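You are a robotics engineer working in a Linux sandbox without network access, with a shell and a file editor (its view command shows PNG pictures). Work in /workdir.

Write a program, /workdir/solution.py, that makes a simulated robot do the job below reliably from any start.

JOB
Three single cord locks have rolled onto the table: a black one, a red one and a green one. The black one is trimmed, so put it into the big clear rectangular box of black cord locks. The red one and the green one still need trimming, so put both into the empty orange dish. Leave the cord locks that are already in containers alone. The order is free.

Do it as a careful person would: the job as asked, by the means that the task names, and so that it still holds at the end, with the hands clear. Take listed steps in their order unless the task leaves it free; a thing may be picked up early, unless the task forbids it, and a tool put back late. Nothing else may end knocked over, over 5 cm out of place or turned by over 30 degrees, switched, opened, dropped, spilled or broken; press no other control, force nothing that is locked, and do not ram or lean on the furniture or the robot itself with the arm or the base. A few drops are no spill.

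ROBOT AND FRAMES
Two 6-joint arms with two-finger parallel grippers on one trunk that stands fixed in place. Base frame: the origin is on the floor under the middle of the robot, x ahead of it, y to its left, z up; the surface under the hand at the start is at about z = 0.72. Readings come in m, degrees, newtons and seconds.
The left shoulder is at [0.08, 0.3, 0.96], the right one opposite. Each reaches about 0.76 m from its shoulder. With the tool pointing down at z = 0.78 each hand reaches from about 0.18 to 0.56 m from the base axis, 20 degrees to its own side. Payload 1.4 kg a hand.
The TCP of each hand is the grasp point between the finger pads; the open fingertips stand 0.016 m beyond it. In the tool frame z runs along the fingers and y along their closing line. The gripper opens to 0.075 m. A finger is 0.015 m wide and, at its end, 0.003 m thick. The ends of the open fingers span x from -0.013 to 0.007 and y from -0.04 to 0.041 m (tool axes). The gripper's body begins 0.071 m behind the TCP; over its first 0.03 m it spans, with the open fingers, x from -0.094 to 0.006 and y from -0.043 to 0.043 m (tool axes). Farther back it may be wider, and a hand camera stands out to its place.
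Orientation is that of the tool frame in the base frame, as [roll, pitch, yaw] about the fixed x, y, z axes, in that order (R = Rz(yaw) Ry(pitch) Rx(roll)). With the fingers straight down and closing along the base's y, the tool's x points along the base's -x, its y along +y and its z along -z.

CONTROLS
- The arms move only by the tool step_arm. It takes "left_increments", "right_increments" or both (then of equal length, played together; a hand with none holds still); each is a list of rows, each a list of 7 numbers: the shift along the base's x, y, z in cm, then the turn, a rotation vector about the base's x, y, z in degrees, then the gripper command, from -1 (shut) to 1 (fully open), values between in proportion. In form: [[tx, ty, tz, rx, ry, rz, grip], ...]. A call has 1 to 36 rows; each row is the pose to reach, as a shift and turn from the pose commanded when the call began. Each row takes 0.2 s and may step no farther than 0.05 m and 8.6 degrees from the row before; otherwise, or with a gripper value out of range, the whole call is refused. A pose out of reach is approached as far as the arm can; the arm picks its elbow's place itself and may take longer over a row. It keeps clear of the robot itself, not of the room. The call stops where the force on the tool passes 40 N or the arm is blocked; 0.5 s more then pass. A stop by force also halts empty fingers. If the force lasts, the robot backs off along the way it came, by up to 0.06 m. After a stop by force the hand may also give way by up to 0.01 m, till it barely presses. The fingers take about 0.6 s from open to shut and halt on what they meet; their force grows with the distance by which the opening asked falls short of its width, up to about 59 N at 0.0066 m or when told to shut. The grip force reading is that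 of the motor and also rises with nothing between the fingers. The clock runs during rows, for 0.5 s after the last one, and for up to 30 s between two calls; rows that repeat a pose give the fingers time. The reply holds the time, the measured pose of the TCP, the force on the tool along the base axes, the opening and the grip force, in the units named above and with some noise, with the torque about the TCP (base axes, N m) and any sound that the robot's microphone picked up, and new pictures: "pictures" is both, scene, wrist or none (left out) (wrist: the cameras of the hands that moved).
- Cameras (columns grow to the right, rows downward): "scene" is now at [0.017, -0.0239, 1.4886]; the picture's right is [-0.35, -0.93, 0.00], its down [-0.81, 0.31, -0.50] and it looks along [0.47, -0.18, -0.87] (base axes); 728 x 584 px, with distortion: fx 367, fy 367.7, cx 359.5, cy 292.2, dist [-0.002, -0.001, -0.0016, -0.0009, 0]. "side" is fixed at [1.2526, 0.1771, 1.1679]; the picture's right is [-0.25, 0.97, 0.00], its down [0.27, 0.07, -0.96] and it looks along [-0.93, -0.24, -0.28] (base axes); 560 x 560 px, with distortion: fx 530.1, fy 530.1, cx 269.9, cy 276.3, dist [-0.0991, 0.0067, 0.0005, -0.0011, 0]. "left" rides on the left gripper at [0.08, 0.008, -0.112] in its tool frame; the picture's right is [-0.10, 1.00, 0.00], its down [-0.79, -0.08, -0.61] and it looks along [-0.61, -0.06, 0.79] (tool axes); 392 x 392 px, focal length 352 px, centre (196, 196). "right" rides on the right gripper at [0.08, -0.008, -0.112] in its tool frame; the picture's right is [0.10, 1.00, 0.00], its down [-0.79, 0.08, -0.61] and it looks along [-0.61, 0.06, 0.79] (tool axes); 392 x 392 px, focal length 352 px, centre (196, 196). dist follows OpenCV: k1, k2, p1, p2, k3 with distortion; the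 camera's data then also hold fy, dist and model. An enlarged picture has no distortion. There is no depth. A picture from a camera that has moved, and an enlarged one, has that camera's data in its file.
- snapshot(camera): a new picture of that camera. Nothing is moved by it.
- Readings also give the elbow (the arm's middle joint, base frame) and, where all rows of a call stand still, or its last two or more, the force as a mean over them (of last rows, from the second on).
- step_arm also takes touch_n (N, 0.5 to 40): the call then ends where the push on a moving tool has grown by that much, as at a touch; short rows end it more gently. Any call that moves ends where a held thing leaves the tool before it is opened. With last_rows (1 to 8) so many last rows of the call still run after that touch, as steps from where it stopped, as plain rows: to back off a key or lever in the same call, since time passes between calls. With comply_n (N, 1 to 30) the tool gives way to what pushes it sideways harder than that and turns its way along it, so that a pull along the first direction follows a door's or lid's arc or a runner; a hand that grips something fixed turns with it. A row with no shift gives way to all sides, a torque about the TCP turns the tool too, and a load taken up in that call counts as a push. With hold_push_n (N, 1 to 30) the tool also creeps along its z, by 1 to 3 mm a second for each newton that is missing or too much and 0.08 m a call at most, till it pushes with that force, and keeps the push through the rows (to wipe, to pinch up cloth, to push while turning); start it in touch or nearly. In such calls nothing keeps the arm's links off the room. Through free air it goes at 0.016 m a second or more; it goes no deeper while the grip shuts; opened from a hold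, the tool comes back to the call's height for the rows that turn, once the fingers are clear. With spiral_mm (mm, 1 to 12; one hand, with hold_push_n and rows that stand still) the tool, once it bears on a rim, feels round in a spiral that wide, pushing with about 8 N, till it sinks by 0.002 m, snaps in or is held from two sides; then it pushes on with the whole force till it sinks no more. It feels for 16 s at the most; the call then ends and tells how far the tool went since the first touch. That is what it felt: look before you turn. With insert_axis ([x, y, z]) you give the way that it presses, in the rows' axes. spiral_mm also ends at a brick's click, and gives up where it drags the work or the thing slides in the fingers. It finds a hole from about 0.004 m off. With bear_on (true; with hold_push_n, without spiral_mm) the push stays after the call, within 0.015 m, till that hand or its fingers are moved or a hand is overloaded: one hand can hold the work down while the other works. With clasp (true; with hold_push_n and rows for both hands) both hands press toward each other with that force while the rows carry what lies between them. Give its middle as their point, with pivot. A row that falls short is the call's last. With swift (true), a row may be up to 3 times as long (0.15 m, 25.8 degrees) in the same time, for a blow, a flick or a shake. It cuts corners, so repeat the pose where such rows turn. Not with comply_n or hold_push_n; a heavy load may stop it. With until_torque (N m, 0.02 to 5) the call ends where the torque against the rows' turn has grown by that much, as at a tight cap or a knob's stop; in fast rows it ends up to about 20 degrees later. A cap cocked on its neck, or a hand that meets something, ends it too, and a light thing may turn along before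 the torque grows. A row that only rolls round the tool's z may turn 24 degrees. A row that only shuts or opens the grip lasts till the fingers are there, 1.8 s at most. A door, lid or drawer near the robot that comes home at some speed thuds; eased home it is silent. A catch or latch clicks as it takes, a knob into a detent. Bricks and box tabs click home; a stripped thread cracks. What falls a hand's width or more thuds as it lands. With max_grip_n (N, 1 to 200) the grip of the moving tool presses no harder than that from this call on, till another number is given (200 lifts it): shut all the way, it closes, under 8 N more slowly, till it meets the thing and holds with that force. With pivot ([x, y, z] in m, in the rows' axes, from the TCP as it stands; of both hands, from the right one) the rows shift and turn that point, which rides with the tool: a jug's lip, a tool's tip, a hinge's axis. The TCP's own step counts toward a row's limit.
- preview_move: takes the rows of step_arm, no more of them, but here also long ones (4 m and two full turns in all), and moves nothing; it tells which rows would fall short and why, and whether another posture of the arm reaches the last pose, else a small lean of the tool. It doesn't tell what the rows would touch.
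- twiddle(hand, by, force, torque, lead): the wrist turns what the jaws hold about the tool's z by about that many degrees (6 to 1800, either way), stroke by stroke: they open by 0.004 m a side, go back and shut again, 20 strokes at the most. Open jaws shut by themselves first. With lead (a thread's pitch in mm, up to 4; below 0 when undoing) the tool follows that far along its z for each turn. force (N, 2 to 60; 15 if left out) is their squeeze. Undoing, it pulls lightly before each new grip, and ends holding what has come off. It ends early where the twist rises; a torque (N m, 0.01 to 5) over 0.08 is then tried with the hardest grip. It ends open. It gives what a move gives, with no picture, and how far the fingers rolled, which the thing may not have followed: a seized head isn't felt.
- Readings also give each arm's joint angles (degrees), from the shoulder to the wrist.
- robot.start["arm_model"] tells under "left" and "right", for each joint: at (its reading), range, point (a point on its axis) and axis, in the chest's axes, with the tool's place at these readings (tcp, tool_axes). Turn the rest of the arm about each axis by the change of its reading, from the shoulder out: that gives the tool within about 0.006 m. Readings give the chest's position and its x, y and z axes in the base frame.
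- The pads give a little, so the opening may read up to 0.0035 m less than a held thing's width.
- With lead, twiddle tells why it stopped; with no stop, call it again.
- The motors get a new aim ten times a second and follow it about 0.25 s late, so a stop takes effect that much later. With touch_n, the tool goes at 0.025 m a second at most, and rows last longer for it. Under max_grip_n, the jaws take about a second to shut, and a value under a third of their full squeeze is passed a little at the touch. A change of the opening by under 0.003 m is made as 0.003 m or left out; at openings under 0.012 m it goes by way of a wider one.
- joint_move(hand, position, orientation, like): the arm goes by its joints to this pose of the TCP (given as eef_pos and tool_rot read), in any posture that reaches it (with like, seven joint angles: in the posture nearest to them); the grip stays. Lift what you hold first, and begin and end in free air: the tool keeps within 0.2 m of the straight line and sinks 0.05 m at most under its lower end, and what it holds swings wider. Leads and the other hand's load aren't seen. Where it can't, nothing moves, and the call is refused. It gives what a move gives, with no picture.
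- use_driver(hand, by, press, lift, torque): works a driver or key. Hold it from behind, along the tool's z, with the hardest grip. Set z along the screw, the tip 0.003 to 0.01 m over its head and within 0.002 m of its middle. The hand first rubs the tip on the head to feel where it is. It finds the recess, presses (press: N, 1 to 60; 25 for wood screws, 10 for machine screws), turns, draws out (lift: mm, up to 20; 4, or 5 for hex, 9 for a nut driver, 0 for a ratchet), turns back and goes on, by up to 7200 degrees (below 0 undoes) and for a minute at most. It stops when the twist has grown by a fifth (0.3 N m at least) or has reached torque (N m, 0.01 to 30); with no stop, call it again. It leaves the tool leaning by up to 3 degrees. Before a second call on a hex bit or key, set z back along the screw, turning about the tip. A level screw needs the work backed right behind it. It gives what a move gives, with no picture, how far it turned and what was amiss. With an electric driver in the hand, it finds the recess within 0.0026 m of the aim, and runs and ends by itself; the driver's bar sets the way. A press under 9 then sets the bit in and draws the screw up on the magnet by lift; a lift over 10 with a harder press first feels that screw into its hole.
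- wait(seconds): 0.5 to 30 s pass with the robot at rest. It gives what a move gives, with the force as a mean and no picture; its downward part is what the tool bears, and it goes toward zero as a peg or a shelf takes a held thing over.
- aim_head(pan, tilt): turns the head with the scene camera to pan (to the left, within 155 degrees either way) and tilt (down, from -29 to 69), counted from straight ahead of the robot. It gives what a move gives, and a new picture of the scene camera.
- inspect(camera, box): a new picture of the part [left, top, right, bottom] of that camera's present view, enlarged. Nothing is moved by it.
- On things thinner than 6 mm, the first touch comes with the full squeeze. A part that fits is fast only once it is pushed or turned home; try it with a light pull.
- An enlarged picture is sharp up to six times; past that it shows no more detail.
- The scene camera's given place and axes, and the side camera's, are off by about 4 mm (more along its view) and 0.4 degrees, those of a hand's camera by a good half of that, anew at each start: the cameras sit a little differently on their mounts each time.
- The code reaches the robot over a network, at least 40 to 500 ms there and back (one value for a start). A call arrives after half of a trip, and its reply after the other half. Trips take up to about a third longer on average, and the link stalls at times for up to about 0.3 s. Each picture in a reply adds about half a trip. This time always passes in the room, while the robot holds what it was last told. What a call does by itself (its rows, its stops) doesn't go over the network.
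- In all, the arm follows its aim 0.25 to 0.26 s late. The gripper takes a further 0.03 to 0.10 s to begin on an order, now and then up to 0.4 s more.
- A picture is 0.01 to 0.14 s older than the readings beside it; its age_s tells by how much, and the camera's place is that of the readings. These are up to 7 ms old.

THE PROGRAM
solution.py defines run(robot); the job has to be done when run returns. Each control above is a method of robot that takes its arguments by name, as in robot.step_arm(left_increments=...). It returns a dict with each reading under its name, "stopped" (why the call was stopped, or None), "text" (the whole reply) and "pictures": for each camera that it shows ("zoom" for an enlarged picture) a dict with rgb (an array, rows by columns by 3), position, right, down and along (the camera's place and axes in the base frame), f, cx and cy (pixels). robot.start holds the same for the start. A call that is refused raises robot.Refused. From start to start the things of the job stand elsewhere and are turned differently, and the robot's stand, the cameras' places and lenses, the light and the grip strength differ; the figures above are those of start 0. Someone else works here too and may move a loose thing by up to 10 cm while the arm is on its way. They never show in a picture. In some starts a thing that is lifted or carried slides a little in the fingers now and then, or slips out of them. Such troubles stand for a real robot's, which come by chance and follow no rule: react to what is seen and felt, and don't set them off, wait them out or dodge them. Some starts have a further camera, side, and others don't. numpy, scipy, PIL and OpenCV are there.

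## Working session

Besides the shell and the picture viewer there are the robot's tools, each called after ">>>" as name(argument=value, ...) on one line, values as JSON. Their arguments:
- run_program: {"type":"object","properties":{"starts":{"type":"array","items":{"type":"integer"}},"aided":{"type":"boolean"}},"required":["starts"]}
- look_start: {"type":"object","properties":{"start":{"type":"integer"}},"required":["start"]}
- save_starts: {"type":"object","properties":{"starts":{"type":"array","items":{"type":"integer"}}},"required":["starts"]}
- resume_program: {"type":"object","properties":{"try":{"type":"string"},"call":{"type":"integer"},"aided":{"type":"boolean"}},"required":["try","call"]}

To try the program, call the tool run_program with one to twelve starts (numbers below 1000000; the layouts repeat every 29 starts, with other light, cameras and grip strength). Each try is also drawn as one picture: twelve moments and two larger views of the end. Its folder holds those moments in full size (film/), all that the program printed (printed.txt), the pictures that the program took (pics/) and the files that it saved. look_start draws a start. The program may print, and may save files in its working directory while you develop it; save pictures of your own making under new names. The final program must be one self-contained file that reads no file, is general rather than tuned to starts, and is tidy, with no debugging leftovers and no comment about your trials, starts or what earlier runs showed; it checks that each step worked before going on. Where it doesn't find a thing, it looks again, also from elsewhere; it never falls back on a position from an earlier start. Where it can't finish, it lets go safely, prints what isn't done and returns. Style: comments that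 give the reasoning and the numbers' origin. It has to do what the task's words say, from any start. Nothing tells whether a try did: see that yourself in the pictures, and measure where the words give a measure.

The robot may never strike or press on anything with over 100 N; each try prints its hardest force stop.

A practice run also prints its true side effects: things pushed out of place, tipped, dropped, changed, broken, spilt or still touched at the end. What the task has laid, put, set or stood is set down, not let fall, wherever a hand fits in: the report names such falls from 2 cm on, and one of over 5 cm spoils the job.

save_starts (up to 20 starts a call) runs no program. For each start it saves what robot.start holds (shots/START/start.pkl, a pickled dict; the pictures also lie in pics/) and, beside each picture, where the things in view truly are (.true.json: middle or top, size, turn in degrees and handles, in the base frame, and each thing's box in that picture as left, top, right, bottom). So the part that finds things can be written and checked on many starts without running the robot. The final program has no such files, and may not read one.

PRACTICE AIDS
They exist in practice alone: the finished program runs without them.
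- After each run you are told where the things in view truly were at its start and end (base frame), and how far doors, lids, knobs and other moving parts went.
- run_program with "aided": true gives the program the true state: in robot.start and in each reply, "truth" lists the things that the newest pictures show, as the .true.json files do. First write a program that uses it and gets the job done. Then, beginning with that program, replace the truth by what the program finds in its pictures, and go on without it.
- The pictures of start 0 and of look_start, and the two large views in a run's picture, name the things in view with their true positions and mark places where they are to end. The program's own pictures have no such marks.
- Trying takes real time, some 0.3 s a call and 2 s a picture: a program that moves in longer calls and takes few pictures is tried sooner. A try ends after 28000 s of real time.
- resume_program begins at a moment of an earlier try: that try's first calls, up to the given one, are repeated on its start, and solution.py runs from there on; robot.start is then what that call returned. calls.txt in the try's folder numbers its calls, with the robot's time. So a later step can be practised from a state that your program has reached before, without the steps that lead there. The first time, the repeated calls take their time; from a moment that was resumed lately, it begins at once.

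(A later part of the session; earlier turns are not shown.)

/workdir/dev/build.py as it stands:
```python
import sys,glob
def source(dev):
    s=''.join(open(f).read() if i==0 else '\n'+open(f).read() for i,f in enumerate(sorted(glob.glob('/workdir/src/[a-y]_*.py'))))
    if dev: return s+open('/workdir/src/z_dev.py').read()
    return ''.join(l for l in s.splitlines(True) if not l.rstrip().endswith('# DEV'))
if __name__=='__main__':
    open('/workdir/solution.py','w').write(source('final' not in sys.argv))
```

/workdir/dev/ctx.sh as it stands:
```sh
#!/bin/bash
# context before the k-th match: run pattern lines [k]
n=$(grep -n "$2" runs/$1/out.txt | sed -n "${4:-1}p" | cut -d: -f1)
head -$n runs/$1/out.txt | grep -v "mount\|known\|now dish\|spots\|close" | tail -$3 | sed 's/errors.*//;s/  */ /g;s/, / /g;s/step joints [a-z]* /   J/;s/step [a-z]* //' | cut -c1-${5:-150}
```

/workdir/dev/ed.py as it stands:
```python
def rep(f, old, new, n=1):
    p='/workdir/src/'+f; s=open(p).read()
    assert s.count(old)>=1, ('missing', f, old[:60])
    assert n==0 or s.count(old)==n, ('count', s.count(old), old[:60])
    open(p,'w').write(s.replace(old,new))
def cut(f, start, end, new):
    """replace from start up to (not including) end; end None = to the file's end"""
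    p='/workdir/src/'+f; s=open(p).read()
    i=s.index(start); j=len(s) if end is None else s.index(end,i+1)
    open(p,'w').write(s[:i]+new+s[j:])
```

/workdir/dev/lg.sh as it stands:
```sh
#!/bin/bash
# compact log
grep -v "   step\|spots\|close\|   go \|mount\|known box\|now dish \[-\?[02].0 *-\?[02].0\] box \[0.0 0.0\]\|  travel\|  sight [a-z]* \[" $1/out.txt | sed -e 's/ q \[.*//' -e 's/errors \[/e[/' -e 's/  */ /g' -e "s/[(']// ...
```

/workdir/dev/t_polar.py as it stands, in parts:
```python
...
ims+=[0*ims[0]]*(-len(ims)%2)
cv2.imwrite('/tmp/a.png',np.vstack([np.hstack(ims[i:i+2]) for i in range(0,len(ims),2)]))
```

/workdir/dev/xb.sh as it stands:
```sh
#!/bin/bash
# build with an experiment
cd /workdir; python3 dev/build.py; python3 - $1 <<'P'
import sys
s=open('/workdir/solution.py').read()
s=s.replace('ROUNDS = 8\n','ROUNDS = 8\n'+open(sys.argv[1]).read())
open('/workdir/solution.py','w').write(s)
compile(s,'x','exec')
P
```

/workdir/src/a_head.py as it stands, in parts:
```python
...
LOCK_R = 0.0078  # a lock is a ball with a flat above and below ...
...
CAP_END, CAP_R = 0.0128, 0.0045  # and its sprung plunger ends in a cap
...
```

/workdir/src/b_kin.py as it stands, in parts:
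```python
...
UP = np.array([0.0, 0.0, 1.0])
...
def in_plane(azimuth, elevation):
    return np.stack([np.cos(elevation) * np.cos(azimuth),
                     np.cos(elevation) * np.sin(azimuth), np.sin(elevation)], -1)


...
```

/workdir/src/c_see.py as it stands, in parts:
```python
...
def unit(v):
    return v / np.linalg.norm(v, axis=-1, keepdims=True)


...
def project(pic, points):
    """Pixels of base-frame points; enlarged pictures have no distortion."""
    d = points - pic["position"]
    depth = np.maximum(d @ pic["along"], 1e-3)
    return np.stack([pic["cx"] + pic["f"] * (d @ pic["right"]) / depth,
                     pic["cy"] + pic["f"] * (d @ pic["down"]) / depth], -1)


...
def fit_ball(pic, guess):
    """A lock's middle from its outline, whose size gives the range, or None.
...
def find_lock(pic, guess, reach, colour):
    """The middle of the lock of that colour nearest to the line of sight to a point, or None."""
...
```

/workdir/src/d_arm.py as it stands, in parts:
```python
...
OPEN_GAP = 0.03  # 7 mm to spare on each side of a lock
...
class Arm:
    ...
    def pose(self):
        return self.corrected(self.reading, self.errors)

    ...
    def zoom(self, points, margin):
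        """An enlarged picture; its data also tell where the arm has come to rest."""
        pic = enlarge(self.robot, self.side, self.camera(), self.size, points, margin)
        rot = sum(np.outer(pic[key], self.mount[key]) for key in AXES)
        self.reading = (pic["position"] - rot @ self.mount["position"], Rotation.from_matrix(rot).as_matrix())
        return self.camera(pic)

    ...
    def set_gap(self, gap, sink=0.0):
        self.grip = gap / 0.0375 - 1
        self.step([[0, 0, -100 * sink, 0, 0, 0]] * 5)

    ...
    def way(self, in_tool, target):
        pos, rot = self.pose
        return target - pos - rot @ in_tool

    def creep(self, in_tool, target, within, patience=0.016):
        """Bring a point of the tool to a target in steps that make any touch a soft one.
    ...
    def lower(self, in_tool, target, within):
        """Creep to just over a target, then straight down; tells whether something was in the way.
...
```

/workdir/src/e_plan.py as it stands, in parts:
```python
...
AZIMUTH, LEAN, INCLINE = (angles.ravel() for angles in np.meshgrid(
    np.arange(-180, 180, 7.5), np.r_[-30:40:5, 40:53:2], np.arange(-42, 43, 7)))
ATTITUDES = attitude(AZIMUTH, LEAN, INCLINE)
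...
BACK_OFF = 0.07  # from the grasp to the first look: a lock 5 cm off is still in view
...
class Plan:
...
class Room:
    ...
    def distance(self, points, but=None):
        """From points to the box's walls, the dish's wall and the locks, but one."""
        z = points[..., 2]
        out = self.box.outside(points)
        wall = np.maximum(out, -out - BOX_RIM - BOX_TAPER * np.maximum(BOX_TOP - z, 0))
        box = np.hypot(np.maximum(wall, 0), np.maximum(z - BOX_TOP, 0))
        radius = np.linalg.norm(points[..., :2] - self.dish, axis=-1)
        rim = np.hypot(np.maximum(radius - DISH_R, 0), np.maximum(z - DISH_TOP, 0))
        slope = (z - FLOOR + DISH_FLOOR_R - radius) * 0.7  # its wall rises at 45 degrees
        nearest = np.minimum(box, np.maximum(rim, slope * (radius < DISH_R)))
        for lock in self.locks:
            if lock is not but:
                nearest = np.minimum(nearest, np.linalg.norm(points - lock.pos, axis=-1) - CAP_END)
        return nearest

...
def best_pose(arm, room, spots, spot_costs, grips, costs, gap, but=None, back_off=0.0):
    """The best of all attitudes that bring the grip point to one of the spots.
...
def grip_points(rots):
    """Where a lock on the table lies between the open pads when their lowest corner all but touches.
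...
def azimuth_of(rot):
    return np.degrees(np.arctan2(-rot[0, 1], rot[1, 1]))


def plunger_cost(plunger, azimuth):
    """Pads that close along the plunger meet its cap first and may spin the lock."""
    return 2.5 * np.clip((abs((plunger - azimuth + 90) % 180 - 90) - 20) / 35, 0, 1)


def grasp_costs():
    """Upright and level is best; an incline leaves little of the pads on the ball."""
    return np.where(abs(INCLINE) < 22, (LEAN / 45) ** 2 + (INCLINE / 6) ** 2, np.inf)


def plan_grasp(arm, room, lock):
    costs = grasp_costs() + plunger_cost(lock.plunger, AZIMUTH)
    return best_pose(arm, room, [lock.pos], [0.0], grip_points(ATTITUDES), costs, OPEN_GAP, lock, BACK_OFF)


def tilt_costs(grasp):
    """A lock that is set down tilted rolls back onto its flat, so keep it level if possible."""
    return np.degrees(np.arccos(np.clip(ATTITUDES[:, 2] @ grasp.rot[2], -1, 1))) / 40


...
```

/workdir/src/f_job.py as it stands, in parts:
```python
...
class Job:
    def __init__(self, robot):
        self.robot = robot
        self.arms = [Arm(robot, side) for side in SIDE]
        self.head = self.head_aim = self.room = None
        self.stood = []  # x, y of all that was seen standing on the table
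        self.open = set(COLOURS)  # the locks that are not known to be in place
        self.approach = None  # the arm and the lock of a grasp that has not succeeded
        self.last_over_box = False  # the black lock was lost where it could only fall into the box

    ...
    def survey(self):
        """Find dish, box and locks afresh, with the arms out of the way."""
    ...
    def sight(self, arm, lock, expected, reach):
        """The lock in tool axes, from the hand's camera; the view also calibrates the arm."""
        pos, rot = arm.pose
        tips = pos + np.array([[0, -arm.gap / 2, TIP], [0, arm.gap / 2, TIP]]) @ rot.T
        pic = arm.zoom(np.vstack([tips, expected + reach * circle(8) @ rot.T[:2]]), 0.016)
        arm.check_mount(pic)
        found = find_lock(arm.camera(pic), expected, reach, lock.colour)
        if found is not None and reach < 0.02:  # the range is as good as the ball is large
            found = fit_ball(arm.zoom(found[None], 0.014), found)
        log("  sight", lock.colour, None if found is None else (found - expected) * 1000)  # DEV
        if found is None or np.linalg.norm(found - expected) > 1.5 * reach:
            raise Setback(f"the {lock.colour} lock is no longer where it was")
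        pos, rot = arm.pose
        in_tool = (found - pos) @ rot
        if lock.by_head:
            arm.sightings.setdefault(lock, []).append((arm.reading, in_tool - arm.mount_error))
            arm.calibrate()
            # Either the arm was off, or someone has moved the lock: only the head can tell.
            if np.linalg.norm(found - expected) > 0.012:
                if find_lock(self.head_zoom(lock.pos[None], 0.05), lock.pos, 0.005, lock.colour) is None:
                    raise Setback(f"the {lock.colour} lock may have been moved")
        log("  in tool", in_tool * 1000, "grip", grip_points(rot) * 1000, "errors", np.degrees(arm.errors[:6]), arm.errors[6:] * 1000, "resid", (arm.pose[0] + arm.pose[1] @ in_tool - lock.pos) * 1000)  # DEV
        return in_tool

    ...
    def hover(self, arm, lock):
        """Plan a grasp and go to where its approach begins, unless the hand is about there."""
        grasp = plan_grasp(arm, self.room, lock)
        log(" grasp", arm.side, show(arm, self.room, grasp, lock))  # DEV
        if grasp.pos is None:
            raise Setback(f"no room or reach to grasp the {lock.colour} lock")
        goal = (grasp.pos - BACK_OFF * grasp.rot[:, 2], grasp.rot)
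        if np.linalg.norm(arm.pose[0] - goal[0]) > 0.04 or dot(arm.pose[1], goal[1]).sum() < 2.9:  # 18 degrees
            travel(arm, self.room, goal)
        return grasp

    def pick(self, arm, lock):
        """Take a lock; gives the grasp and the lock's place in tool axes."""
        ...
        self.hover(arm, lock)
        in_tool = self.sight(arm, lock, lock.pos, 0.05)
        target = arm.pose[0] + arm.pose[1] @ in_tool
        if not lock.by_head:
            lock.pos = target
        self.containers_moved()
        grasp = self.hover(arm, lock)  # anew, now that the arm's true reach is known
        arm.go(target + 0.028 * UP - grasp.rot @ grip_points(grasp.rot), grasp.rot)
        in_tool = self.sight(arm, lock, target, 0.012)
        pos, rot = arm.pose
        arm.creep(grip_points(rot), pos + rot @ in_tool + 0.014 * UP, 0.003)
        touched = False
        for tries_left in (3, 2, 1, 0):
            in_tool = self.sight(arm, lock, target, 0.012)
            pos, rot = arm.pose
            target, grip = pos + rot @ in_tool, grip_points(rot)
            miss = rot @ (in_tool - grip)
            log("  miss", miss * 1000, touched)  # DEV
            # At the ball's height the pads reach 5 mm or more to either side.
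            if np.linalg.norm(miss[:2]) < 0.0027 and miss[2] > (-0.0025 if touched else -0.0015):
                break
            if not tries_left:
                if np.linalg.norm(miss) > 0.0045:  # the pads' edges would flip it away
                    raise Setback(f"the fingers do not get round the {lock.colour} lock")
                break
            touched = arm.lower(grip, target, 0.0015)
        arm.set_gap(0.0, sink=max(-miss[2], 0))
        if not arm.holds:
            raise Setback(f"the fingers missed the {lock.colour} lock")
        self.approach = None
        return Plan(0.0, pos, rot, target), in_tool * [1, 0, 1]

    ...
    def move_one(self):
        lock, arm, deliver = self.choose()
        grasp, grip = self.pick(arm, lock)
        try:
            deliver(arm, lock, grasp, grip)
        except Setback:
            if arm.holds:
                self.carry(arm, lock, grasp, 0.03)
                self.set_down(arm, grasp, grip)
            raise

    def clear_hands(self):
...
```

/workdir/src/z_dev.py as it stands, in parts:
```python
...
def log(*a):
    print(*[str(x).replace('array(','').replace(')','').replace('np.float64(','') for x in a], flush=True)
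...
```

>>> run_program(starts=[1,18,3], aided=true)

```text
start 1: the program ran to its end; ended at 251 s after 183 calls; force stops 0; side effects: none; picture: runs/025_start1/film.png
truly, at the start (base frame, m): cord lock middle [0.658, 0.189, 0.726], turned -170.0 degrees; storage box middle [0.74, -0.105, 0.788], turned -174.0 degrees; cord lock middle [0.569, 0.212, 0.726], turned -62.0 degrees; plastic dish middle [0.381, -0.083, 0.739], turned -7.0 degrees; cord lock middle [0.459, 0.152, 0.726], turned -134.0 degrees; green cord lock plunger middle [0.454, 0.147, 0.726], slid to -0.0 (shut 0.0, open 0.003); black cord lock plunger middle [0.651, 0.188, 0.726], slid to -0.0 (shut 0.0, open 0.003); power lead middle [0.451, 0.311, 0.547]; power bank plug middle [0.377, 0.356, 0.548], turned 136.0 degrees; record key middle [0.512, 0.317, 0.561], slid to -0.0 (shut 0.0, open 0.001); carrying loop middle [0.44, 0.35, 0.535]; kitchen scale middle [0.595, -0.565, 0.729], turned -90.0 degrees; recorder fan middle [0.54, 0.334, 0.553], turned to 0.0 degrees (shut 0.0, open 360.0); kitchen scale tare button middle [0.509, -0.62, 0.739], slid to -0.0 (shut 0.0, open 0.002); recorder plug middle [0.543, 0.29, 0.55], turned 156.0 degrees; power bank middle [0.424, 0.421, 0.54], turned 136.0 degrees
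truly, at the end (base frame, m): cord lock middle [0.72, -0.1, 0.764], turned 101.0 degrees; storage box middle [0.74, -0.105, 0.788], turned -174.0 degrees; cord lock middle [0.388, -0.069, 0.73], turned -151.0 degrees; plastic dish middle [0.381, -0.083, 0.739], turned -7.0 degrees; cord lock middle [0.363, -0.097, 0.73], turned -131.0 degrees; kitchen scale tare button middle [0.509, -0.62, 0.739], slid to -0.0 (shut 0.0, open 0.002); kitchen scale middle [0.595, -0.565, 0.729], turned -90.0 degrees; sanding block middle [0.55, -0.715, 0.735], turned -178.0 degrees; power bank plug middle [0.377, 0.356, 0.548], turned 136.0 degrees; power bank middle [0.424, 0.421, 0.54], turned 136.0 degrees; green cord lock plunger middle [0.358, -0.103, 0.73], slid to -0.0 (shut 0.0, open 0.003); carrying loop middle [0.44, 0.35, 0.535]; power lead middle [0.451, 0.311, 0.547]; rubber stamp middle [0.525, -0.795, 0.759], turned -180.0 degrees; record key middle [0.512, 0.317, 0.561], slid to -0.0 (shut 0.0, open 0.001); red cord lock plunger middle [0.382, -0.073, 0.73], slid to -0.0 (shut 0.0, open 0.003)
truly, parts that move: green cord lock plunger slides from 0 (shut) to 3 (open) mm: -0 at the start, -0 to -0 on the way, -0 at the end; black cord lock plunger slides from 0 (shut) to 3 (open) mm: -0 at the start, -0 to -0 on the way, -0 at the end; record key slides from 0 (shut) to 1 (open) mm: -0 at the start, -0 to -0 on the way, -0 at the end; recorder fan turns from 0 (shut) to 360 (open) degrees: 0 at the start, 0 to 0 on the way, 0 at the end; kitchen scale tare button slides from 0 (shut) to 2 (open) mm: -0 at the start, -0 to -0 on the way, -0 at the end; red cord lock plunger slides from 0 (shut) to 3 (open) mm: -0 at the start, -0 to -0 on the way, -0 at the end
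Done: the black cord lock is in the box, the red and the green one are in the dish.

start 18: the program ran to its end; ended at 210 s after 158 calls; force stops 0; side effects: none; picture: runs/025_start18/film.png
truly, at the start (base frame, m): cord lock middle [0.681, 0.288, 0.726], turned 86.0 degrees; storage box middle [0.721, -0.026, 0.788], turned 174.0 degrees; cord lock middle [0.469, 0.262, 0.726], turned 92.0 degrees; plastic dish middle [0.33, 0.116, 0.739], turned -179.0 degrees; cord lock middle [0.609, 0.183, 0.726], turned 58.0 degrees; red cord lock plunger middle [0.469, 0.269, 0.726], slid to -0.0 (shut 0.0, open 0.003); green cord lock plunger middle [0.613, 0.189, 0.726], slid to -0.0 (shut 0.0, open 0.003); black cord lock plunger middle [0.681, 0.295, 0.726], slid to -0.0 (shut 0.0, open 0.003); kitchen scale tare button middle [0.509, -0.57, 0.739], slid to -0.0 (shut 0.0, open 0.002); kitchen scale middle [0.595, -0.515, 0.729], turned -90.0 degrees; power lead middle [0.451, 0.361, 0.547]; record key middle [0.512, 0.367, 0.561], slid to -0.0 (shut 0.0, open 0.001); power bank plug middle [0.377, 0.406, 0.548], turned 136.0 degrees; carrying loop middle [0.44, 0.4, 0.535]; recorder plug middle [0.543, 0.34, 0.55], turned 156.0 degrees; recorder fan middle [0.54, 0.384, 0.553], turned to 0.0 degrees (shut 0.0, open 360.0)
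truly, at the end (base frame, m): cord lock middle [0.716, 0.074, 0.765], turned 73.0 degrees; storage box middle [0.721, -0.026, 0.788], turned 174.0 degrees; cord lock middle [0.33, 0.136, 0.73], turned 70.0 degrees; plastic dish middle [0.33, 0.116, 0.739], turned -179.0 degrees; cord lock middle [0.324, 0.111, 0.73], turned 27.0 degrees; kitchen scale tare button middle [0.509, -0.57, 0.739], slid to -0.0 (shut 0.0, open 0.002); kitchen scale middle [0.595, -0.515, 0.729], turned -90.0 degrees; sanding block middle [0.55, -0.665, 0.735], turned -178.0 degrees; red cord lock plunger middle [0.332, 0.143, 0.73], slid to -0.0 (shut 0.0, open 0.003); power bank plug middle [0.377, 0.406, 0.548], turned 136.0 degrees; rubber stamp middle [0.525, -0.745, 0.759], turned -180.0 degrees; green cord lock plunger middle [0.33, 0.114, 0.73], slid to -0.0 (shut 0.0, open 0.003); power bank middle [0.424, 0.471, 0.54], turned 136.0 degrees; power lead middle [0.451, 0.361, 0.547]; carrying loop middle [0.44, 0.4, 0.535]; record key middle [0.512, 0.367, 0.561], slid to -0.0 (shut 0.0, open 0.001)
truly, parts that move: red cord lock plunger slides from 0 (shut) to 3 (open) mm: -0 at the start, -0 to -0 on the way, -0 at the end; green cord lock plunger slides from 0 (shut) to 3 (open) mm: -0 at the start, -0 to -0 on the way, -0 at the end; black cord lock plunger slides from 0 (shut) to 3 (open) mm: -0 at the start, -0 to -0 on the way, -0 at the end; kitchen scale tare button slides from 0 (shut) to 2 (open) mm: -0 at the start, -0 to -0 on the way, -0 at the end; record key slides from 0 (shut) to 1 (open) mm: -0 at the start, -0 to -0 on the way, -0 at the end; recorder fan turns from 0 (shut) to 360 (open) degrees: 0 at the start, 0 to 0 on the way, 0 at the end
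Done: the black cord lock is in the box, the red and the green one are in the dish.

start 3: the program ran to its end; ended at 326 s after 209 calls; force stops 0; side effects: none; picture: runs/025_start3/film.png
truly, at the start (base frame, m): cord lock middle [0.57, 0.072, 0.726], turned 149.0 degrees; storage box middle [0.662, -0.284, 0.788], turned -97.0 degrees; cord lock middle [0.561, 0.031, 0.726], turned -4.0 degrees; plastic dish middle [0.311, -0.042, 0.739], turned -47.0 degrees; cord lock middle [0.548, -0.001, 0.726], turned 112.0 degrees; power bank plug middle [0.377, 0.306, 0.548], turned 136.0 degrees; power lead middle [0.451, 0.261, 0.547]; record key middle [0.512, 0.267, 0.561], slid to -0.0 (shut 0.0, open 0.001); power bank middle [0.424, 0.371, 0.54], turned 136.0 degrees; carrying loop middle [0.44, 0.3, 0.535]; recorder fan middle [0.54, 0.284, 0.553], turned to 0.0 degrees (shut 0.0, open 360.0); recorder plug middle [0.543, 0.24, 0.55], turned 156.0 degrees; data recorder middle [0.548, 0.283, 0.54], turned 156.0 degrees; kitchen scale middle [0.595, -0.615, 0.729], turned -90.0 degrees; kitchen scale tare button middle [0.509, -0.67, 0.739], slid to -0.0 (shut 0.0, open 0.002); camera lead middle [0.573, 0.354, 0.506]
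truly, at the end (base frame, m): cord lock middle [0.657, -0.3, 0.758], turned -179.0 degrees; storage box middle [0.662, -0.284, 0.788], turned -97.0 degrees; cord lock middle [0.567, 0.039, 0.728], turned -10.0 degrees; plastic dish middle [0.311, -0.042, 0.739], turned -47.0 degrees; cord lock middle [0.564, 0.015, 0.728], turned -96.0 degrees; kitchen scale tare button middle [0.509, -0.67, 0.739], slid to -0.0 (shut 0.0, open 0.002); kitchen scale middle [0.595, -0.615, 0.729], turned -90.0 degrees; power bank middle [0.424, 0.371, 0.54], turned 136.0 degrees; power bank plug middle [0.377, 0.306, 0.548], turned 136.0 degrees; sanding block middle [0.55, -0.765, 0.735], turned -178.0 degrees; carrying loop middle [0.44, 0.3, 0.535]; power lead middle [0.451, 0.261, 0.547]; record key middle [0.512, 0.267, 0.561], slid to -0.0 (shut 0.0, open 0.001); recorder fan middle [0.54, 0.284, 0.553], turned to 0.0 degrees (shut 0.0, open 360.0)
truly, parts that move: record key slides from 0 (shut) to 1 (open) mm: -0 at the start, -0 to -0 on the way, -0 at the end; recorder fan turns from 0 (shut) to 360 (open) degrees: 0 at the start, 0 to 0 on the way, 0 at the end; kitchen scale tare button slides from 0 (shut) to 2 (open) mm: -0 at the start, -0 to -0 on the way, -0 at the end; black cord lock plunger slides from 0 (shut) to 3 (open) mm: -0 at the start, -0 to -0 on the way, -0 at the end; red cord lock plunger slides from 0 (shut) to 3 (open) mm: -0 at the start, -0 to -0 on the way, -0 at the end; green cord lock plunger slides from 0 (shut) to 3 (open) mm: -0 at the start, -0 to -0 on the way, -0 at the end
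Setback: the fingers missed the green lock
Setback: the green lock is no longer where it was
Setback: the green lock is no longer where it was
Setback: the green lock is no longer where it was
Setback: the green lock is no longer where it was
Setback: the green lock is no longer where it was
Not done: the green and the red cord lock could not be put in place.
```

```bash
cd /workdir; cat > dev/pk.sh <<'E'
#!/bin/bash
# very compact log of the grasps
dev/lg.sh $1 400 | grep -v "^options\|now dish" | sed -e 's/ e\[.*resid/ r/;s/grip \[[^]]*\]//;s/^survey dish.*\] [-0-9.]* \[\([a-z]\)/survey [\1/;s/ 726.4//g;s/ in tool / t/' | awk '/^ t|^ miss/{printf "%s",$0; f=1; next} {if(f)print ""; f=0; print}' | cut -c1-${2:-330}
E
chmod +x dev/pk.sh; dev/pk.sh runs/025_start3; echo; dev/pk.sh runs/025_start1 | grep " miss"; echo; dev/pk.sh runs/025_start18 | grep " miss"
```

```text
survey [black, [560.5, 72.7,], 152.0, green, [538.9, 0.4,], 116.0, red, [551.6, 32.1,], 352.0] {green, red, black}
 grasp left cost 3.9 spot [560.5 72.7] az -15 lean 20 incl 0 beyond -27.9 clear 11.1
 t[ 2.2 11.3 90.8]  r [ 0.3 0.1 -0.5]
 grasp left cost 3.9 spot [560.5 72.7] az -15 lean 25 incl 0 beyond -32.0 clear 11.1
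 t[ 5.8 1.7 37.0]  r [ 1.2 -0.2 -0.1] t[10.0 -0.1 22.8]  r [0.2 0.4 0.2] miss [ -2.2 1.0 -13.1] False t[ 2.1 -0.8 14.0]  r [ 0.7 -0.6 -0.4] miss [ 0.2 -0.8 -1.8] False t[ 1.6 -0.7 12.1]  r [ 0.4 -0.6 -0.2] miss [-0.3 -0.7 -0.0] False
 relay cost 1.8 spot [475.0 0.0] az 30 lean 30 incl 0 beyond -31.6 clear 35.0
 down by [-2.3 2.0 -1.2]
survey [black, [476.4, 4.7,], 196.0, green, [538.9, 0.4,], 116.0, red, [551.6, 32.1,], 352.0] {green, red, black}
 grasp right cost 0.2 spot [476.4 4.7] az 30 lean 15 incl 0 beyond -40.0 clear 28.3
 t[ 5.4 -14.8 86.0]  r [ 0.3 -0.2 -0.1]
 grasp right cost 0.2 spot [476.4 4.7] az 30 lean 20 incl 0 beyond -48.9 clear 30.1
 t[ 5.8 -1.2 37.3]  r [ 0.1 -0.4 0.9] t[ 4.3 1.0 23.2]  r [ 0.2 -0.2 0.4] miss [ 0.8 1.2 -11.5] False t[1.8 0.6 9.1]  r [-0.9 -0.7 1.5] miss [-1.6 -0.1 2.6] False
 box cost 0.4 spot [ 660.6 -294.5 760.4] az 60 lean 10 incl -35 beyond -31.0 clear 30.3
 down by [-0.1 -1.7 -0.1]
survey [green, [538.9, 0.4,], 116.0, red, [551.6, 32.1,], 352.0] {green, red}
 grasp right cost 5.6 spot [538.9 0.4] az 68 lean 25 incl -7 beyond -21.1 clear 18.0
 t[ 2.2 2.2 87.7]  r [ 1.2 0.7 -0.4]
 grasp right cost 5.4 spot [538.9 0.4] az 68 lean 25 incl -7 beyond -18.8 clear 18.0
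 t[13.0 1.6 34.4]  r [0.8 1.3 0.8] t[10.8 1.0 23.1]  r [ 0.6 -0.3 1.5] miss [ -0.8 -3.2 -12.6] False t[ 0.5 -1.8 10.5]  r [ 0.6 -0.3 1.1] miss [1.6 0.1 3.4] False
Setback: the fingers missed the green lock
survey [green, [555.8, 16.1,], 252.0, red, [558.0, 40.3,], 344.0] {red, green}
 grasp left cost 6.5 spot [555.8 16.1] az -90 lean 35 incl 7 beyond -9.7 clear 10.8
 t[-0.6 8.6 81.4]  r [ 0.2 -1.0 1.0]
 grasp left cost 6.1 spot [555.8 16.1] az -90 lean 35 incl 7 beyond -8.5 clear 10.8
 sight green None
Setback: the green lock is no longer where it was
survey [green, [555.8, 16.1,], 252.0, red, [558.0, 40.3,], 344.0] {green, red}
 grasp left cost 6.5 spot [555.8 16.1] az -90 lean 35 incl 7 beyond -8.4 clear 10.9
 t[ 1.5 4.3 83.4]  r [ 0.2 -1.0 0.4]
 grasp left cost 6.1 spot [555.8 16.1] az -90 lean 35 incl 7 beyond -8.0 clear 10.9
 t[11.1 8.6 31.0]  r [3.3 0.0 1.1] t[11.8 -0.2 25.7]  r [ 1.6 -0.3 0.5] miss [ 1.9 0.1 -14.9] False
 sight green None
Setback: the green lock is no longer where it was
survey [green, [555.8, 16.1,], 252.0, red, [558.0, 40.3,], 344.0] {red, green}
 grasp left cost 7.7 spot [555.8 16.1] az -90 lean 46 incl 7 beyond -7.9 clear 9.3
 sight green None
Setback: the green lock is no longer where it was
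survey [green, [555.8, 16.1,], 252.0, red, [558.0, 40.3,], 344.0] {green, red}
 grasp left cost 7.7 spot [555.8 16.1] az -90 lean 46 incl 7 beyond -7.9 clear 9.3
 t[ 6.4 4.5 82.9]  r [ 0.9 2.7 -0.9]
 grasp left cost 7.0 spot [555.8 16.1] az -90 lean 44 incl 7 beyond -8.0 clear 9.6
 t[23.7 -8.7 36.3]  r [ 0.3 -1.0 0.0]
 sight green None
Setback: the green lock is no longer where it was
survey [green, [555.8, 16.1,], 252.0, red, [558.0, 40.3,], 344.0] {red, green}
 grasp left cost 7.1 spot [555.8 16.1] az -90 lean 40 incl 7 beyond -8.1 clear 10.1
 t[ 4.9 -2.4 82.6]  r [-1.1 0.3 0.6]
 grasp left cost 6.6 spot [555.8 16.1] az -90 lean 40 incl 7 beyond -8.0 clear 10.1
 t[20.4 -0.7 34.4]  r [-0.4 -1.1 0.2]
 sight green None
Setback: the green lock is no longer where it was
survey [green, [555.7, 16.1,], 252.0, red, [558.0, 40.3,], 344.0] {green, red}
Not done: the green and the red cord lock could not be put in place.

 t[14.0 -2.4 34.0]  r [-0.3 -0.2 1.1] t[10.3 -1.6 26.3]  r [ 0.0 -0.2 0.0] miss [ 0.9 -1.6 -16.9] False t[ 1.5 -1.0 10.0]  r [-0.5 -1.0 0.8] miss [-0.1 -1.4 2.1] False
 t[ 5.5 2.2 35.6]  r [-0.2 0.1 0.1] t[ 5.3 1.3 24.9]  r [-0.1 1.0 0.5] miss [ -0.0 1.6 -14.2] False t[ 0.3 -0.3 9.7]  r [-0.0 0.5 0.4] miss [-0.2 -0.2 1.7] False
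 t[17.9 -0.3 34.0]  r [ 1.1 0.7 -0.6] t[ 7.8 0.1 20.6]  r [ 0.3 -0.5 -0.4] miss [ -0.4 0.2 -10.9] False t[ 0.8 0.4 12.8]  r [ 1.3 0.5 -0.8] miss [ 0.9 0.3 -0.2] False
 t[ 5.1 -1.4 37.5]  r [ 1.0 -0.7 -0.3] t[ 6.3 -0.6 26.4]  r [ 1.1 -0.6 -0.5] miss [ -0.4 -1.5 -15.8] False t[ 0.0 -1.4 8.0]  r [ 0.3 -1.7 0.7] miss [ 0.9 -1.0 3.7] False

 t[-1.7 -1.0 37.5]  r [ 0.2 -0.2 0.7] t[ 0.5 0.7 27.3]  r [0.1 0.2 0.7] miss [ 0.1 0.2 -16.4] False t[-0.8 2.7 9.9]  r [ 0.2 -0.3 0.5] miss [ 3.1 -0.2 1.2] False t[0.7 3.0 9.5]  r [0.1 0.2 0.8] miss [2.8 1.3 1.5] False t[ 1.6 1.5 12.3]  r [0.4 0.2 0.3] miss [ 0.9 1.7 -1.3] False
 t[17.6 2.8 36.1]  r [ 4.5 -1.3 -0.7] t[ 9.3 1.8 21.7]  r [ 4.3 -0.6 -0.6] miss [ 1.9 0.4 -12.5] False t[ 1.7 1.7 13.1]  r [ 3.8 -0.2 -0.9] miss [ 1.6 0.7 -1.1] False
 t[-11.1 0.8 35.8]  r [-0.4 -3.1 1.3] t[-7.9 -0.3 26.4]  r [-0.1 -2.4 0.6] miss [ 0.2 -0.1 -16.0] False t[-0.5 -2.6 10.6]  r [-0.6 -1.7 1.0] miss [2.7 0.2 1.6] False
```

```bash
cd /workdir && python3 - <<'E'
import glob,json,cv2,numpy as np
fs=[f[:-5] for f in sorted(glob.glob('runs/025_start3/pics/*_zoom.json')) if json.load(open(f))['position'][2]<0.95]
print(len(fs),[(f[-8:-5],round(json.load(open(f+'.json'))['f'])) for f in fs[16:36]])
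ims=[]
for f in [fs[i] for i in (20,21,22,23,24,30,31,32)]:
    im=cv2.imread(f+'.png'); s=300/max(im.shape[:2]); im=cv2.resize(im,None,fx=s,fy=s,interpolation=cv2.INTER_AREA)
    c=np.zeros((300,300,3),np.uint8); c[:im.shape[0],:im.shape[1]]=im; cv2.putText(c,f[-8:-5],(2,12),0,0.45,(255,255,255)); ims.append(c)
cv2.imwrite('/tmp/a.png',np.vstack([np.hstack(ims[:4]),np.hstack(ims[4:])]))
E
```

```text
40 [('121', 547), ('124', 868), ('125', 2190), ('129', 920), ('130', 2090), ('135', 884), ('136', 1971), ('151', 563), ('154', 890), ('166', 568), ('172', 972), ('173', 2262), ('177', 951), ('178', 2190), ('183', 938), ('195', 565), ('206', 570), ('210', 788), ('211', 2299), ('215', 932)]
```

View /tmp/a.png

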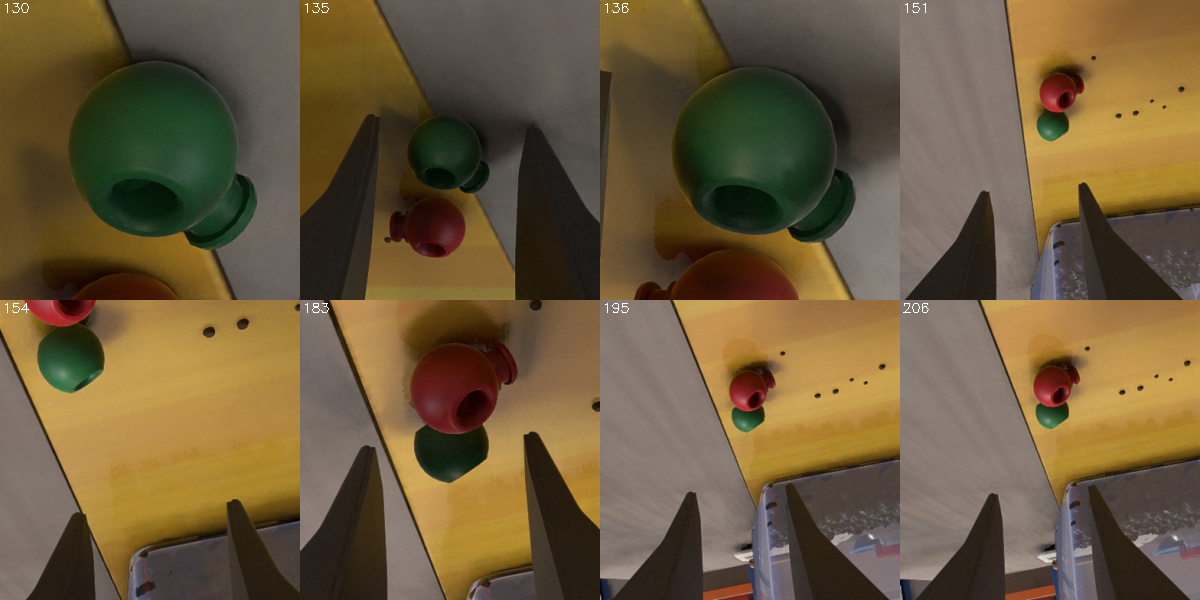

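```bash
cd /workdir && python3 - <<'E'
import sys; sys.path.insert(0,'dev')
from ed import *
rep('e_plan.py','''        """From points to the box's walls, the dish's wall and the locks, but one."""''','''        """From points to the box's walls, the dish's wall and the locks, but one.

        That to a lock counts double, as nudging one does no harm.
        """''')
rep('e_plan.py','np.linalg.norm(points - lock.pos, axis=-1) - CAP_END)','2 * (np.linalg.norm(points - lock.pos, axis=-1) - CAP_END))')
cut('e_plan.py','def plunger_cost','def grasp_costs','''def plunger_angle(plunger, azimuth):
    """Degrees between the plunger's line and the pads."""
    return abs((plunger - azimuth + 90) % 180 - 90)


def plunger_cost(plunger, azimuth):
    """A pad that meets the cap aslant rolls the lock along; square on, it only presses the plunger in."""
    return np.interp(plunger_angle(plunger, azimuth), [15, 45, 70, 82], [0, 6, 6, 2.5])


def roll_on_closing(plunger, azimuth):
    """How the ball will travel along the pads while they turn its plunger out of their way."""
    angle = np.interp(plunger_angle(plunger, azimuth), [15, 70, 82], [0, 55, 0])
    ahead = np.sign(np.cos(np.radians(plunger - azimuth)))
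    return ahead * LOCK_R * np.radians(angle) * in_plane(np.radians(azimuth), 0.0)


''')
cut('e_plan.py','def plan_grasp','def tilt_costs','''def plan_grasp(arm, room, lock, failures):
    """The hand's camera has to see the lock, and an approach that has failed is not the best to repeat."""
    grips = grip_points(ATTITUDES)
    to_camera = unit((ATTITUDES @ (arm.mount["position"] - grips)[..., None])[..., 0])
    sight = lock.pos + to_camera[:, None] * np.arange(0.01, 0.1, 0.01)[:, None]
    hidden = np.clip(1 - room.distance(sight, lock).min(1) / LOCK_R, 0, 2)
    costs = grasp_costs() + plunger_cost(lock.plunger, AZIMUTH) + 6 * hidden
    for side, colour, azimuth in failures:
        if (side, colour) == (arm.side, lock.colour):
            costs = costs + 2 * (abs((AZIMUTH - azimuth + 180) % 360 - 180) < 20)
    return best_pose(arm, room, [lock.pos], [0.0], grips, costs, OPEN_GAP, lock, BACK_OFF)


''')
rep('f_job.py','plan_grasp(arm, self.room, lock)','plan_grasp(arm, self.room, lock, self.failures)',2)
rep('f_job.py','''        self.last_over_box = False ''','''        self.failures = []  # side, colour and azimuth of each grasp that did not work
        self.last_over_box = False ''')
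rep('f_job.py','''        grasp, grip = self.pick(arm, lock)
        try:
''','''        try:
            grasp, grip = self.pick(arm, lock)
        except Setback:
            self.failures.append((arm.side, lock.colour, azimuth_of(arm.pose[1])))
            raise
        try:
''')
rep('f_job.py','''            found = fit_ball(arm.zoom(found[None], 0.014), found)
''','''            closer = fit_ball(arm.zoom(found[None], 0.014), found)
            found = found if closer is None else closer
''')
rep('f_job.py','''        in_tool = self.sight(arm, lock, target, 0.012)
        pos, rot = arm.pose
        arm.creep(grip_points(rot), pos + rot @ in_tool + 0.014 * UP, 0.003)
''','''        in_tool = self.sight(arm, lock, target, 0.018)
        pos, rot = arm.pose
        target, lead = pos + rot @ in_tool, roll_on_closing(lock.plunger, azimuth_of(rot)) / 2
        arm.creep(grip_points(rot), target + lead + 0.014 * UP, 0.003)
''')
rep('f_job.py','miss = rot @ (in_tool - grip)','miss = rot @ (in_tool - grip) + lead')
rep('f_job.py','arm.lower(grip, target, 0.0015)','arm.lower(grip, target + lead, 0.0015)')
rep('f_job.py','''return Plan(0.0, pos, rot, target), in_tool * [1, 0, 1]''','''return Plan(0.0, pos, rot, target), (in_tool + 2 * lead @ rot) * [1, 0, 1]''')
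E
cat dev/t_plan.py
```

```text
import sys,pickle,json,time
sys.path.insert(0,'/workdir/dev')
from build import source
from kin import layouts
exec(source(True))
_log=log
class R: pass
LAY=layouts()
def setup(i):
    global log
    r=R(); r.start=pickle.load(open(f'/workdir/shots/{i}/start.pkl','rb')); l=LAY[i]
    log=lambda *a:None
    j=Job(r); y=np.radians(l['box']['yaw'])
    box=Box(np.array(l['box']['centre'][:2]),np.array([[np.cos(y),np.sin(y)],[-np.sin(y),np.cos(y)]]))
    locks=[Lock(c,np.array(t['centre']),t['yaw'],True) for c,t in zip(('black','red','green'),l['locks'])]
    j.room=Room(np.array(l['dish']['centre'][:2]),box,locks)
    j.room.table=ConvexHull([*box.corners(.02),*(j.room.dish+DISH_FLOOR_R*circle(12)),*[k.pos[:2] for k in locks]])
    return j
if __name__=='__main__':
  for i in map(int,sys.argv[1:]):
    j=setup(i); room=j.room; t0=time.time(); print('==',i,end=' ')
    while room.locks:
        l,arm,d=j.choose()
        g=plan_grasp(arm,room,l); c=g.cost; G=grip_points(g.rot)
        sh=lambda p,gap=OPEN_GAP:show(arm,room,p,l,gap).split(' q ')[0].replace('cost ','c').replace('spot ','').replace('lean ','L').replace('incl ','I').replace('beyond ','b').replace('clear ','cl').replace('az ','A').replace('.0','')
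        if d==j.to_dish: p=plan_dish(arm,room,l,g,G)
        elif d==j.to_box: p=plan_box(arm,room,G)
        else: p=plan_relay(arm,j.arms[1-j.arms.index(arm)],room,l,g,G)
        if d!=j.to_dish or c>4: print(l.colour[0],arm.side[0],sh(g),'>',d.__name__[3:],sh(p,RELEASE_GAP if d==j.to_box else OPEN_GAP))
        if d==j.to_table: l.pos=p.spot; l.plunger+=azimuth_of(p.rot)-azimuth_of(g.rot)
        else: room.locks=[k for k in room.locks if k is not l]
```

```bash
cd /workdir && cat > dev/x_roll.py <<'E'

WANT=[0]
def plunger_cost(plunger, azimuth): return abs((plunger-azimuth-WANT[0]+180)%360-180)/3
def roll_on_closing(p,a): return np.zeros(3)
def _run(robot):
    job=Job(robot)
    for w in (45,130,60,150,70,110):
        WANT[0]=w
        job.clear_hands(); job.survey(); lock=[l for l in job.room.locks if l.colour=='green'][0]
        best=None
        for sgn in (1,-1):
            WANT[0]=sgn*w
            for a in job.arms:
                c=plan_grasp(a,job.room,lock,[]).cost
                if best is None or c<best[0]: best=(c,a,sgn*w)
        _,arm,WANT[0]=best
        try:
            g,t=job.pick(arm,lock)
            pic=arm.zoom((arm.pose[0]+arm.pose[1]@t)[None],0.022); b=find_lock(pic,arm.pose[0]+arm.pose[1]@t,0.01,lock.colour)
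            fw=in_plane(np.radians(azimuth_of(g.rot)),0.0)
            log('PAD',(lock.plunger-azimuth_of(g.rot)+180)%360-180,'before',t*1000,'after',None if b is None else (b-arm.pose[0])@arm.pose[1]*1000,arm.gap,'hand fw',round((arm.pose[0]-g.pos)@fw*1000,1),'ball fw',None if b is None else round((b-g.spot)@fw*1000,1))
            arm.set_gap(OPEN_GAP)
        except Setback as e:
            log('PAD',WANT,e)
E
dev/xb.sh dev/x_roll.py
```

```text
(no output)
```

>>> run_program(starts=[1], aided=true)

```text
start 1: the program ran to its end; ended at 239 s after 182 calls; force stops 0; side effects: none; picture: runs/026_start1/film.png
truly, at the start (base frame, m): cord lock middle [0.658, 0.189, 0.726], turned -170.0 degrees; storage box middle [0.74, -0.105, 0.788], turned -174.0 degrees; cord lock middle [0.569, 0.212, 0.726], turned -62.0 degrees; plastic dish middle [0.381, -0.083, 0.739], turned -7.0 degrees; cord lock middle [0.459, 0.152, 0.726], turned -134.0 degrees; green cord lock plunger middle [0.454, 0.147, 0.726], slid to -0.0 (shut 0.0, open 0.003); black cord lock plunger middle [0.651, 0.188, 0.726], slid to -0.0 (shut 0.0, open 0.003); power lead middle [0.451, 0.311, 0.547]; power bank plug middle [0.377, 0.356, 0.548], turned 136.0 degrees; record key middle [0.512, 0.317, 0.561], slid to -0.0 (shut 0.0, open 0.001); carrying loop middle [0.44, 0.35, 0.535]; kitchen scale middle [0.595, -0.565, 0.729], turned -90.0 degrees; recorder fan middle [0.54, 0.334, 0.553], turned to 0.0 degrees (shut 0.0, open 360.0); kitchen scale tare button middle [0.509, -0.62, 0.739], slid to -0.0 (shut 0.0, open 0.002); recorder plug middle [0.543, 0.29, 0.55], turned 156.0 degrees; power bank middle [0.424, 0.421, 0.54], turned 136.0 degrees
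truly, at the end (base frame, m): cord lock middle [0.658, 0.189, 0.726], turned -170.0 degrees; storage box middle [0.74, -0.105, 0.788], turned -174.0 degrees; cord lock middle [0.569, 0.212, 0.726], turned -62.0 degrees; plastic dish middle [0.381, -0.083, 0.739], turned -7.0 degrees; cord lock middle [0.478, 0.159, 0.726], turned -155.0 degrees; green cord lock plunger middle [0.471, 0.156, 0.726], slid to -0.0 (shut 0.0, open 0.003); black cord lock plunger middle [0.651, 0.188, 0.726], slid to -0.0 (shut 0.0, open 0.003); recorder plug middle [0.543, 0.29, 0.55], turned 156.0 degrees; record key middle [0.512, 0.317, 0.561], slid to -0.0 (shut 0.0, open 0.001); power lead middle [0.451, 0.311, 0.547]; recorder fan middle [0.54, 0.334, 0.553], turned to 0.0 degrees (shut 0.0, open 360.0); data recorder middle [0.548, 0.333, 0.54], turned 156.0 degrees; carrying loop middle [0.44, 0.35, 0.535]; power bank plug middle [0.377, 0.356, 0.548], turned 136.0 degrees; kitchen scale tare button middle [0.509, -0.62, 0.739], slid to -0.0 (shut 0.0, open 0.002); kitchen scale middle [0.595, -0.565, 0.729], turned -90.0 degrees
truly, parts that move: green cord lock plunger slides from 0 (shut) to 3 (open) mm: -0 at the start, -0 to 2.6 on the way, -0 at the end; black cord lock plunger slides from 0 (shut) to 3 (open) mm: -0 at the start, -0 to -0 on the way, -0 at the end; record key slides from 0 (shut) to 1 (open) mm: -0 at the start, -0 to -0 on the way, -0 at the end; recorder fan turns from 0 (shut) to 360 (open) degrees: 0 at the start, 0 to 0 on the way, 0 at the end; kitchen scale tare button slides from 0 (shut) to 2 (open) mm: -0 at the start, -0 to -0 on the way, -0 at the end; red cord lock plunger slides from 0 (shut) to 3 (open) mm: -0 at the start, -0 to -0 on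 the way, -0 at the end
```

```bash
cd /workdir && grep -h "^PAD\|Error" runs/026*/out.txt | sed 's/  */ /g'; grep "^ grasp" runs/026*/out.txt | awk 'NR%2==0' | sed 's/spot.*az/az/;s/beyond.*//' | paste - - -
```

```text
PAD -42.030527754327466 before [-2.3 -0.0 10.3] after [-3.0 0.3 10.2] 0.0144 hand fw -0.4 ball fw 0.4
PAD 130.88077921781075 before [-0.8 -0.0 7.4] after [-1.1 -0.3 7.7] 0.0156 hand fw 0.6 ball fw 0.9
PAD -57.63040765481213 before [ 0.2 -0.0 11.1] after [1.2 1.0 7.7] 0.0158 hand fw 0.7 ball fw -0.2
PAD -149.93456050756095 before [-0.9 0.0 10.5] after [-4.2 0.2 8.9] 0.0146 hand fw 0.6 ball fw 3.8
PAD -69.54007970680868 before [-0.7 -0.0 8.8] after [-0.4 1.1 8.6] 0.0164 hand fw 0.5 ball fw 0.2
PAD 110.30700266080396 before [-1.6 0.0 9.8] after [ 0.2 -0.7 6.0] 0.0164 hand fw 0.6 ball fw -1.1
 grasp left cost 1.0 az -90 lean 0 incl 0 	 grasp left cost 0.2 az 98 lean 0 incl 0 	 grasp left cost 0.8 az -82 lean 0 incl 0 
 grasp left cost 0.2 az 22 lean 0 incl 0 	 grasp left cost 0.2 az -82 lean 0 incl 0 	 grasp left cost 0.2 az 98 lean 0 incl 0 
```

```bash
cd /workdir && python3 - <<'E'
import sys; sys.path.insert(0,'dev')
from ed import *
cut('e_plan.py','def plunger_angle','def grasp_costs','''def plunger_cost(plunger, azimuth):
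    """Pads that close along the plunger meet its cap first and may spin the lock."""
    return 2.5 * np.clip((abs((plunger - azimuth + 90) % 180 - 90) - 20) / 35, 0, 1)


''')
rep('f_job.py','''        target, lead = pos + rot @ in_tool, roll_on_closing(lock.plunger, azimuth_of(rot)) / 2
        arm.creep(grip_points(rot), target + lead + 0.014 * UP, 0.003)
''','''        target = pos + rot @ in_tool
        arm.creep(grip_points(rot), target + 0.014 * UP, 0.003)
''')
rep('f_job.py','miss = rot @ (in_tool - grip) + lead','miss = rot @ (in_tool - grip)')
rep('f_job.py','arm.lower(grip, target + lead, 0.0015)','arm.lower(grip, target, 0.0015)')
rep('f_job.py','(in_tool + 2 * lead @ rot) * [1, 0, 1]','in_tool * [1, 0, 1]')
E
dev/ctx.sh 025_start3 "^Setback" 15 1 140; for k in 1 2 ; do dev/ctx.sh 025_start1 "miss.* [23]\.[0-9]\] " 11 $k 140; done
```

```text
 in tool [10.8 1.0 23.1] grip [ 2.5 0.0 13.2] 
 miss [ -0.8 -3.2 -12.6] False
 1 [549.4 -10.0 746.7] gap 0.0305 0.0 F [-11.4 -7.4 1.6] el 45.5 
    J1 [-0.0 -0.47 0.0 0.09 -0.45 -0.0] [-0.0 0.0 0.0 0.0 0.0 -0.0] [0.02 -0.25 -0.18 0.26 -0.47 -0.05] [0.25 -0.6 0.1 0.05 -0.05 0.05]
 1 [549.0 -10.8 744.8] gap 0.0305 0.0 F [-4.0 -1.7 1.9] el 45.6 
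    J1 [-0.0 -0.44 0.0 0.04 -0.32 -0.0] [-0.0 0.0 0.0 0.0 0.0 -0.0] [0.06 -0.06 -0.3 0.25 -0.36 0.01] [0.25 -0.6 0.1 0.05 -0.05 0.05]
 1 [548.0 -11.2 740.0] gap 0.0305 0.0 F [-2.8 -1.6 2.2] el 45.7 
    J1 [0.0 -0.57 -0.0 0.52 0.0 -0.0] [0.0 0.0 -0.0 0.0 0.0 -0.0] [0.01 -0.48 -0.09 0.29 0.04 -0.06] [0.25 -0.6 0.1 0.05 -0.05 0.05]
 1 [546.9 -12.2 734.4] gap 0.0305 0.0 F [-5.1 -2.4 1.9] el 45.4 
    J1 [-0.0 -0.32 -0.0 0.55 -0.05 -0.0] [-0.0 0.0 -0.0 0.0 -0.0 -0.0] [-0.04 -0.85 0.52 -0.21 0.03 0.02] [0.25 -0.6 0.1 0.05 -0.05 0.05]
 sight green [-0.1 -0.2 -0.0]
 in tool [ 0.5 -1.8 10.5] grip [ 2.5 0.0 13.2] 
 miss [1.6 0.1 3.4] False
 5 [549.3 -11.6 733.4] gap 0.0 40.7 F [-4.4 -3.0 0.5] el 45.6 
Setback: the fingers missed the green lock
 1 [444.3 168.7 762.8] gap 0.03 0.0 F [5.9 7.1 -2.6] el 56.6 
    J1 [0.0 0.1 -0.0 -0.64 -0.03 0.0] [0.0 1.2 -0.0 -0.1 -0.04 0.0] [0.0 0.18 0.43 -0.82 -0.08 0.02] [0.25 0.6 0.1 -0.05 -0.02 0.05]
 1 [442.9 166.9 757.9] gap 0.03 0.0 F [-4.9 -6.8 1.2] el 57.3 
    J1 [-0.0 -0.15 0.0 -0.35 0.03 0.0] [-0.0 -1.2 0.0 0.0 0.04 0.0] [-0.02 -0.22 -0.56 0.38 0.05 0.01] [0.25 -0.6 0.1 -0.05 0.02 0.05]
 1 [442.2 166.7 756.7] gap 0.03 0.1 F [-2.3 -4.0 1.5] el 57.3 
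    J1 [0.0 -0.27 0.0 0.26 -0.0 0.0] [0.0 0.0 0.0 0.1 -0.0 0.0] [0.03 -0.04 -0.16 0.11 0.05 -0.05] [0.25 -0.6 0.1 0.05 0.02 0.05]
 1 [442.6 166.4 755.2] gap 0.03 0.1 F [-4.5 -6.7 1.8] el 57.2 
    J1 [0.0 -0.16 -0.0 0.31 -0.14 0.0] [0.0 0.0 -0.0 0.0 -0.07 0.0] [-0.05 -0.27 0.22 -0.06 -0.02 0.05] [0.25 -0.6 0.1 0.05 -0.05 0.05]
 sight green [-0.4 -1.6 0.8]
 in tool [ 1.5 -1.0 10.0] grip [ 1.4 0.0 12.1] 
 miss [-0.1 -1.4 2.1] False
 1 [467.0 75.8 763.5] gap 0.0296 0.1 F [5.8 5.1 -0.6] el 51.2 
    J1 [0.0 -0.57 -0.0 0.37 -0.12 0.0] [0.0 0.0 -0.0 0.0 0.0 0.0] [0.09 -0.06 -0.43 1.03 -0.06 -0.05] [-0.11 -0.6 0.1 0.05 -0.05 -0.05]
 1 [464.9 72.9 756.5] gap 0.0296 0.1 F [-1.7 -0.5 1.2] el 51.7 
    J1 [-0.0 -0.52 0.0 0.08 -0.25 0.0] [-0.0 0.0 0.0 0.0 0.0 0.0] [-0.09 -0.52 -0.45 0.17 0.04 -0.01] [-0.11 -0.6 0.1 0.05 -0.05 -0.05]
 1 [466.2 73.8 753.8] gap 0.0296 0.1 F [-6.1 -4.6 3.9] el 51.8 
    J1 [0.0 -0.59 0.0 0.53 -0.0 0.0] [0.0 0.0 0.0 0.0 0.0 0.0] [0.0 -0.37 0.05 0.63 -0.08 0.01] [-0.11 -0.6 0.1 0.05 -0.05 -0.05]
 1 [464.6 72.2 747.2] gap 0.0296 0.0 F [-4.3 -2.5 2.1] el 51.9 
    J1 [-0.0 -0.47 -0.0 0.08 0.07 0.0] [-0.0 0.0 -0.0 0.0 0.09 0.0] [-0.03 -0.69 -0.07 0.15 0.07 -0.04] [-0.11 -0.6 0.1 0.05 0.04 -0.05]
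 sight black [-1.0 -1.5 1.5]
 in tool [ 0.0 -1.4 8.0] grip [ 0.8 0.0 11.5] 
 miss [ 0.9 -1.0 3.7] False
```

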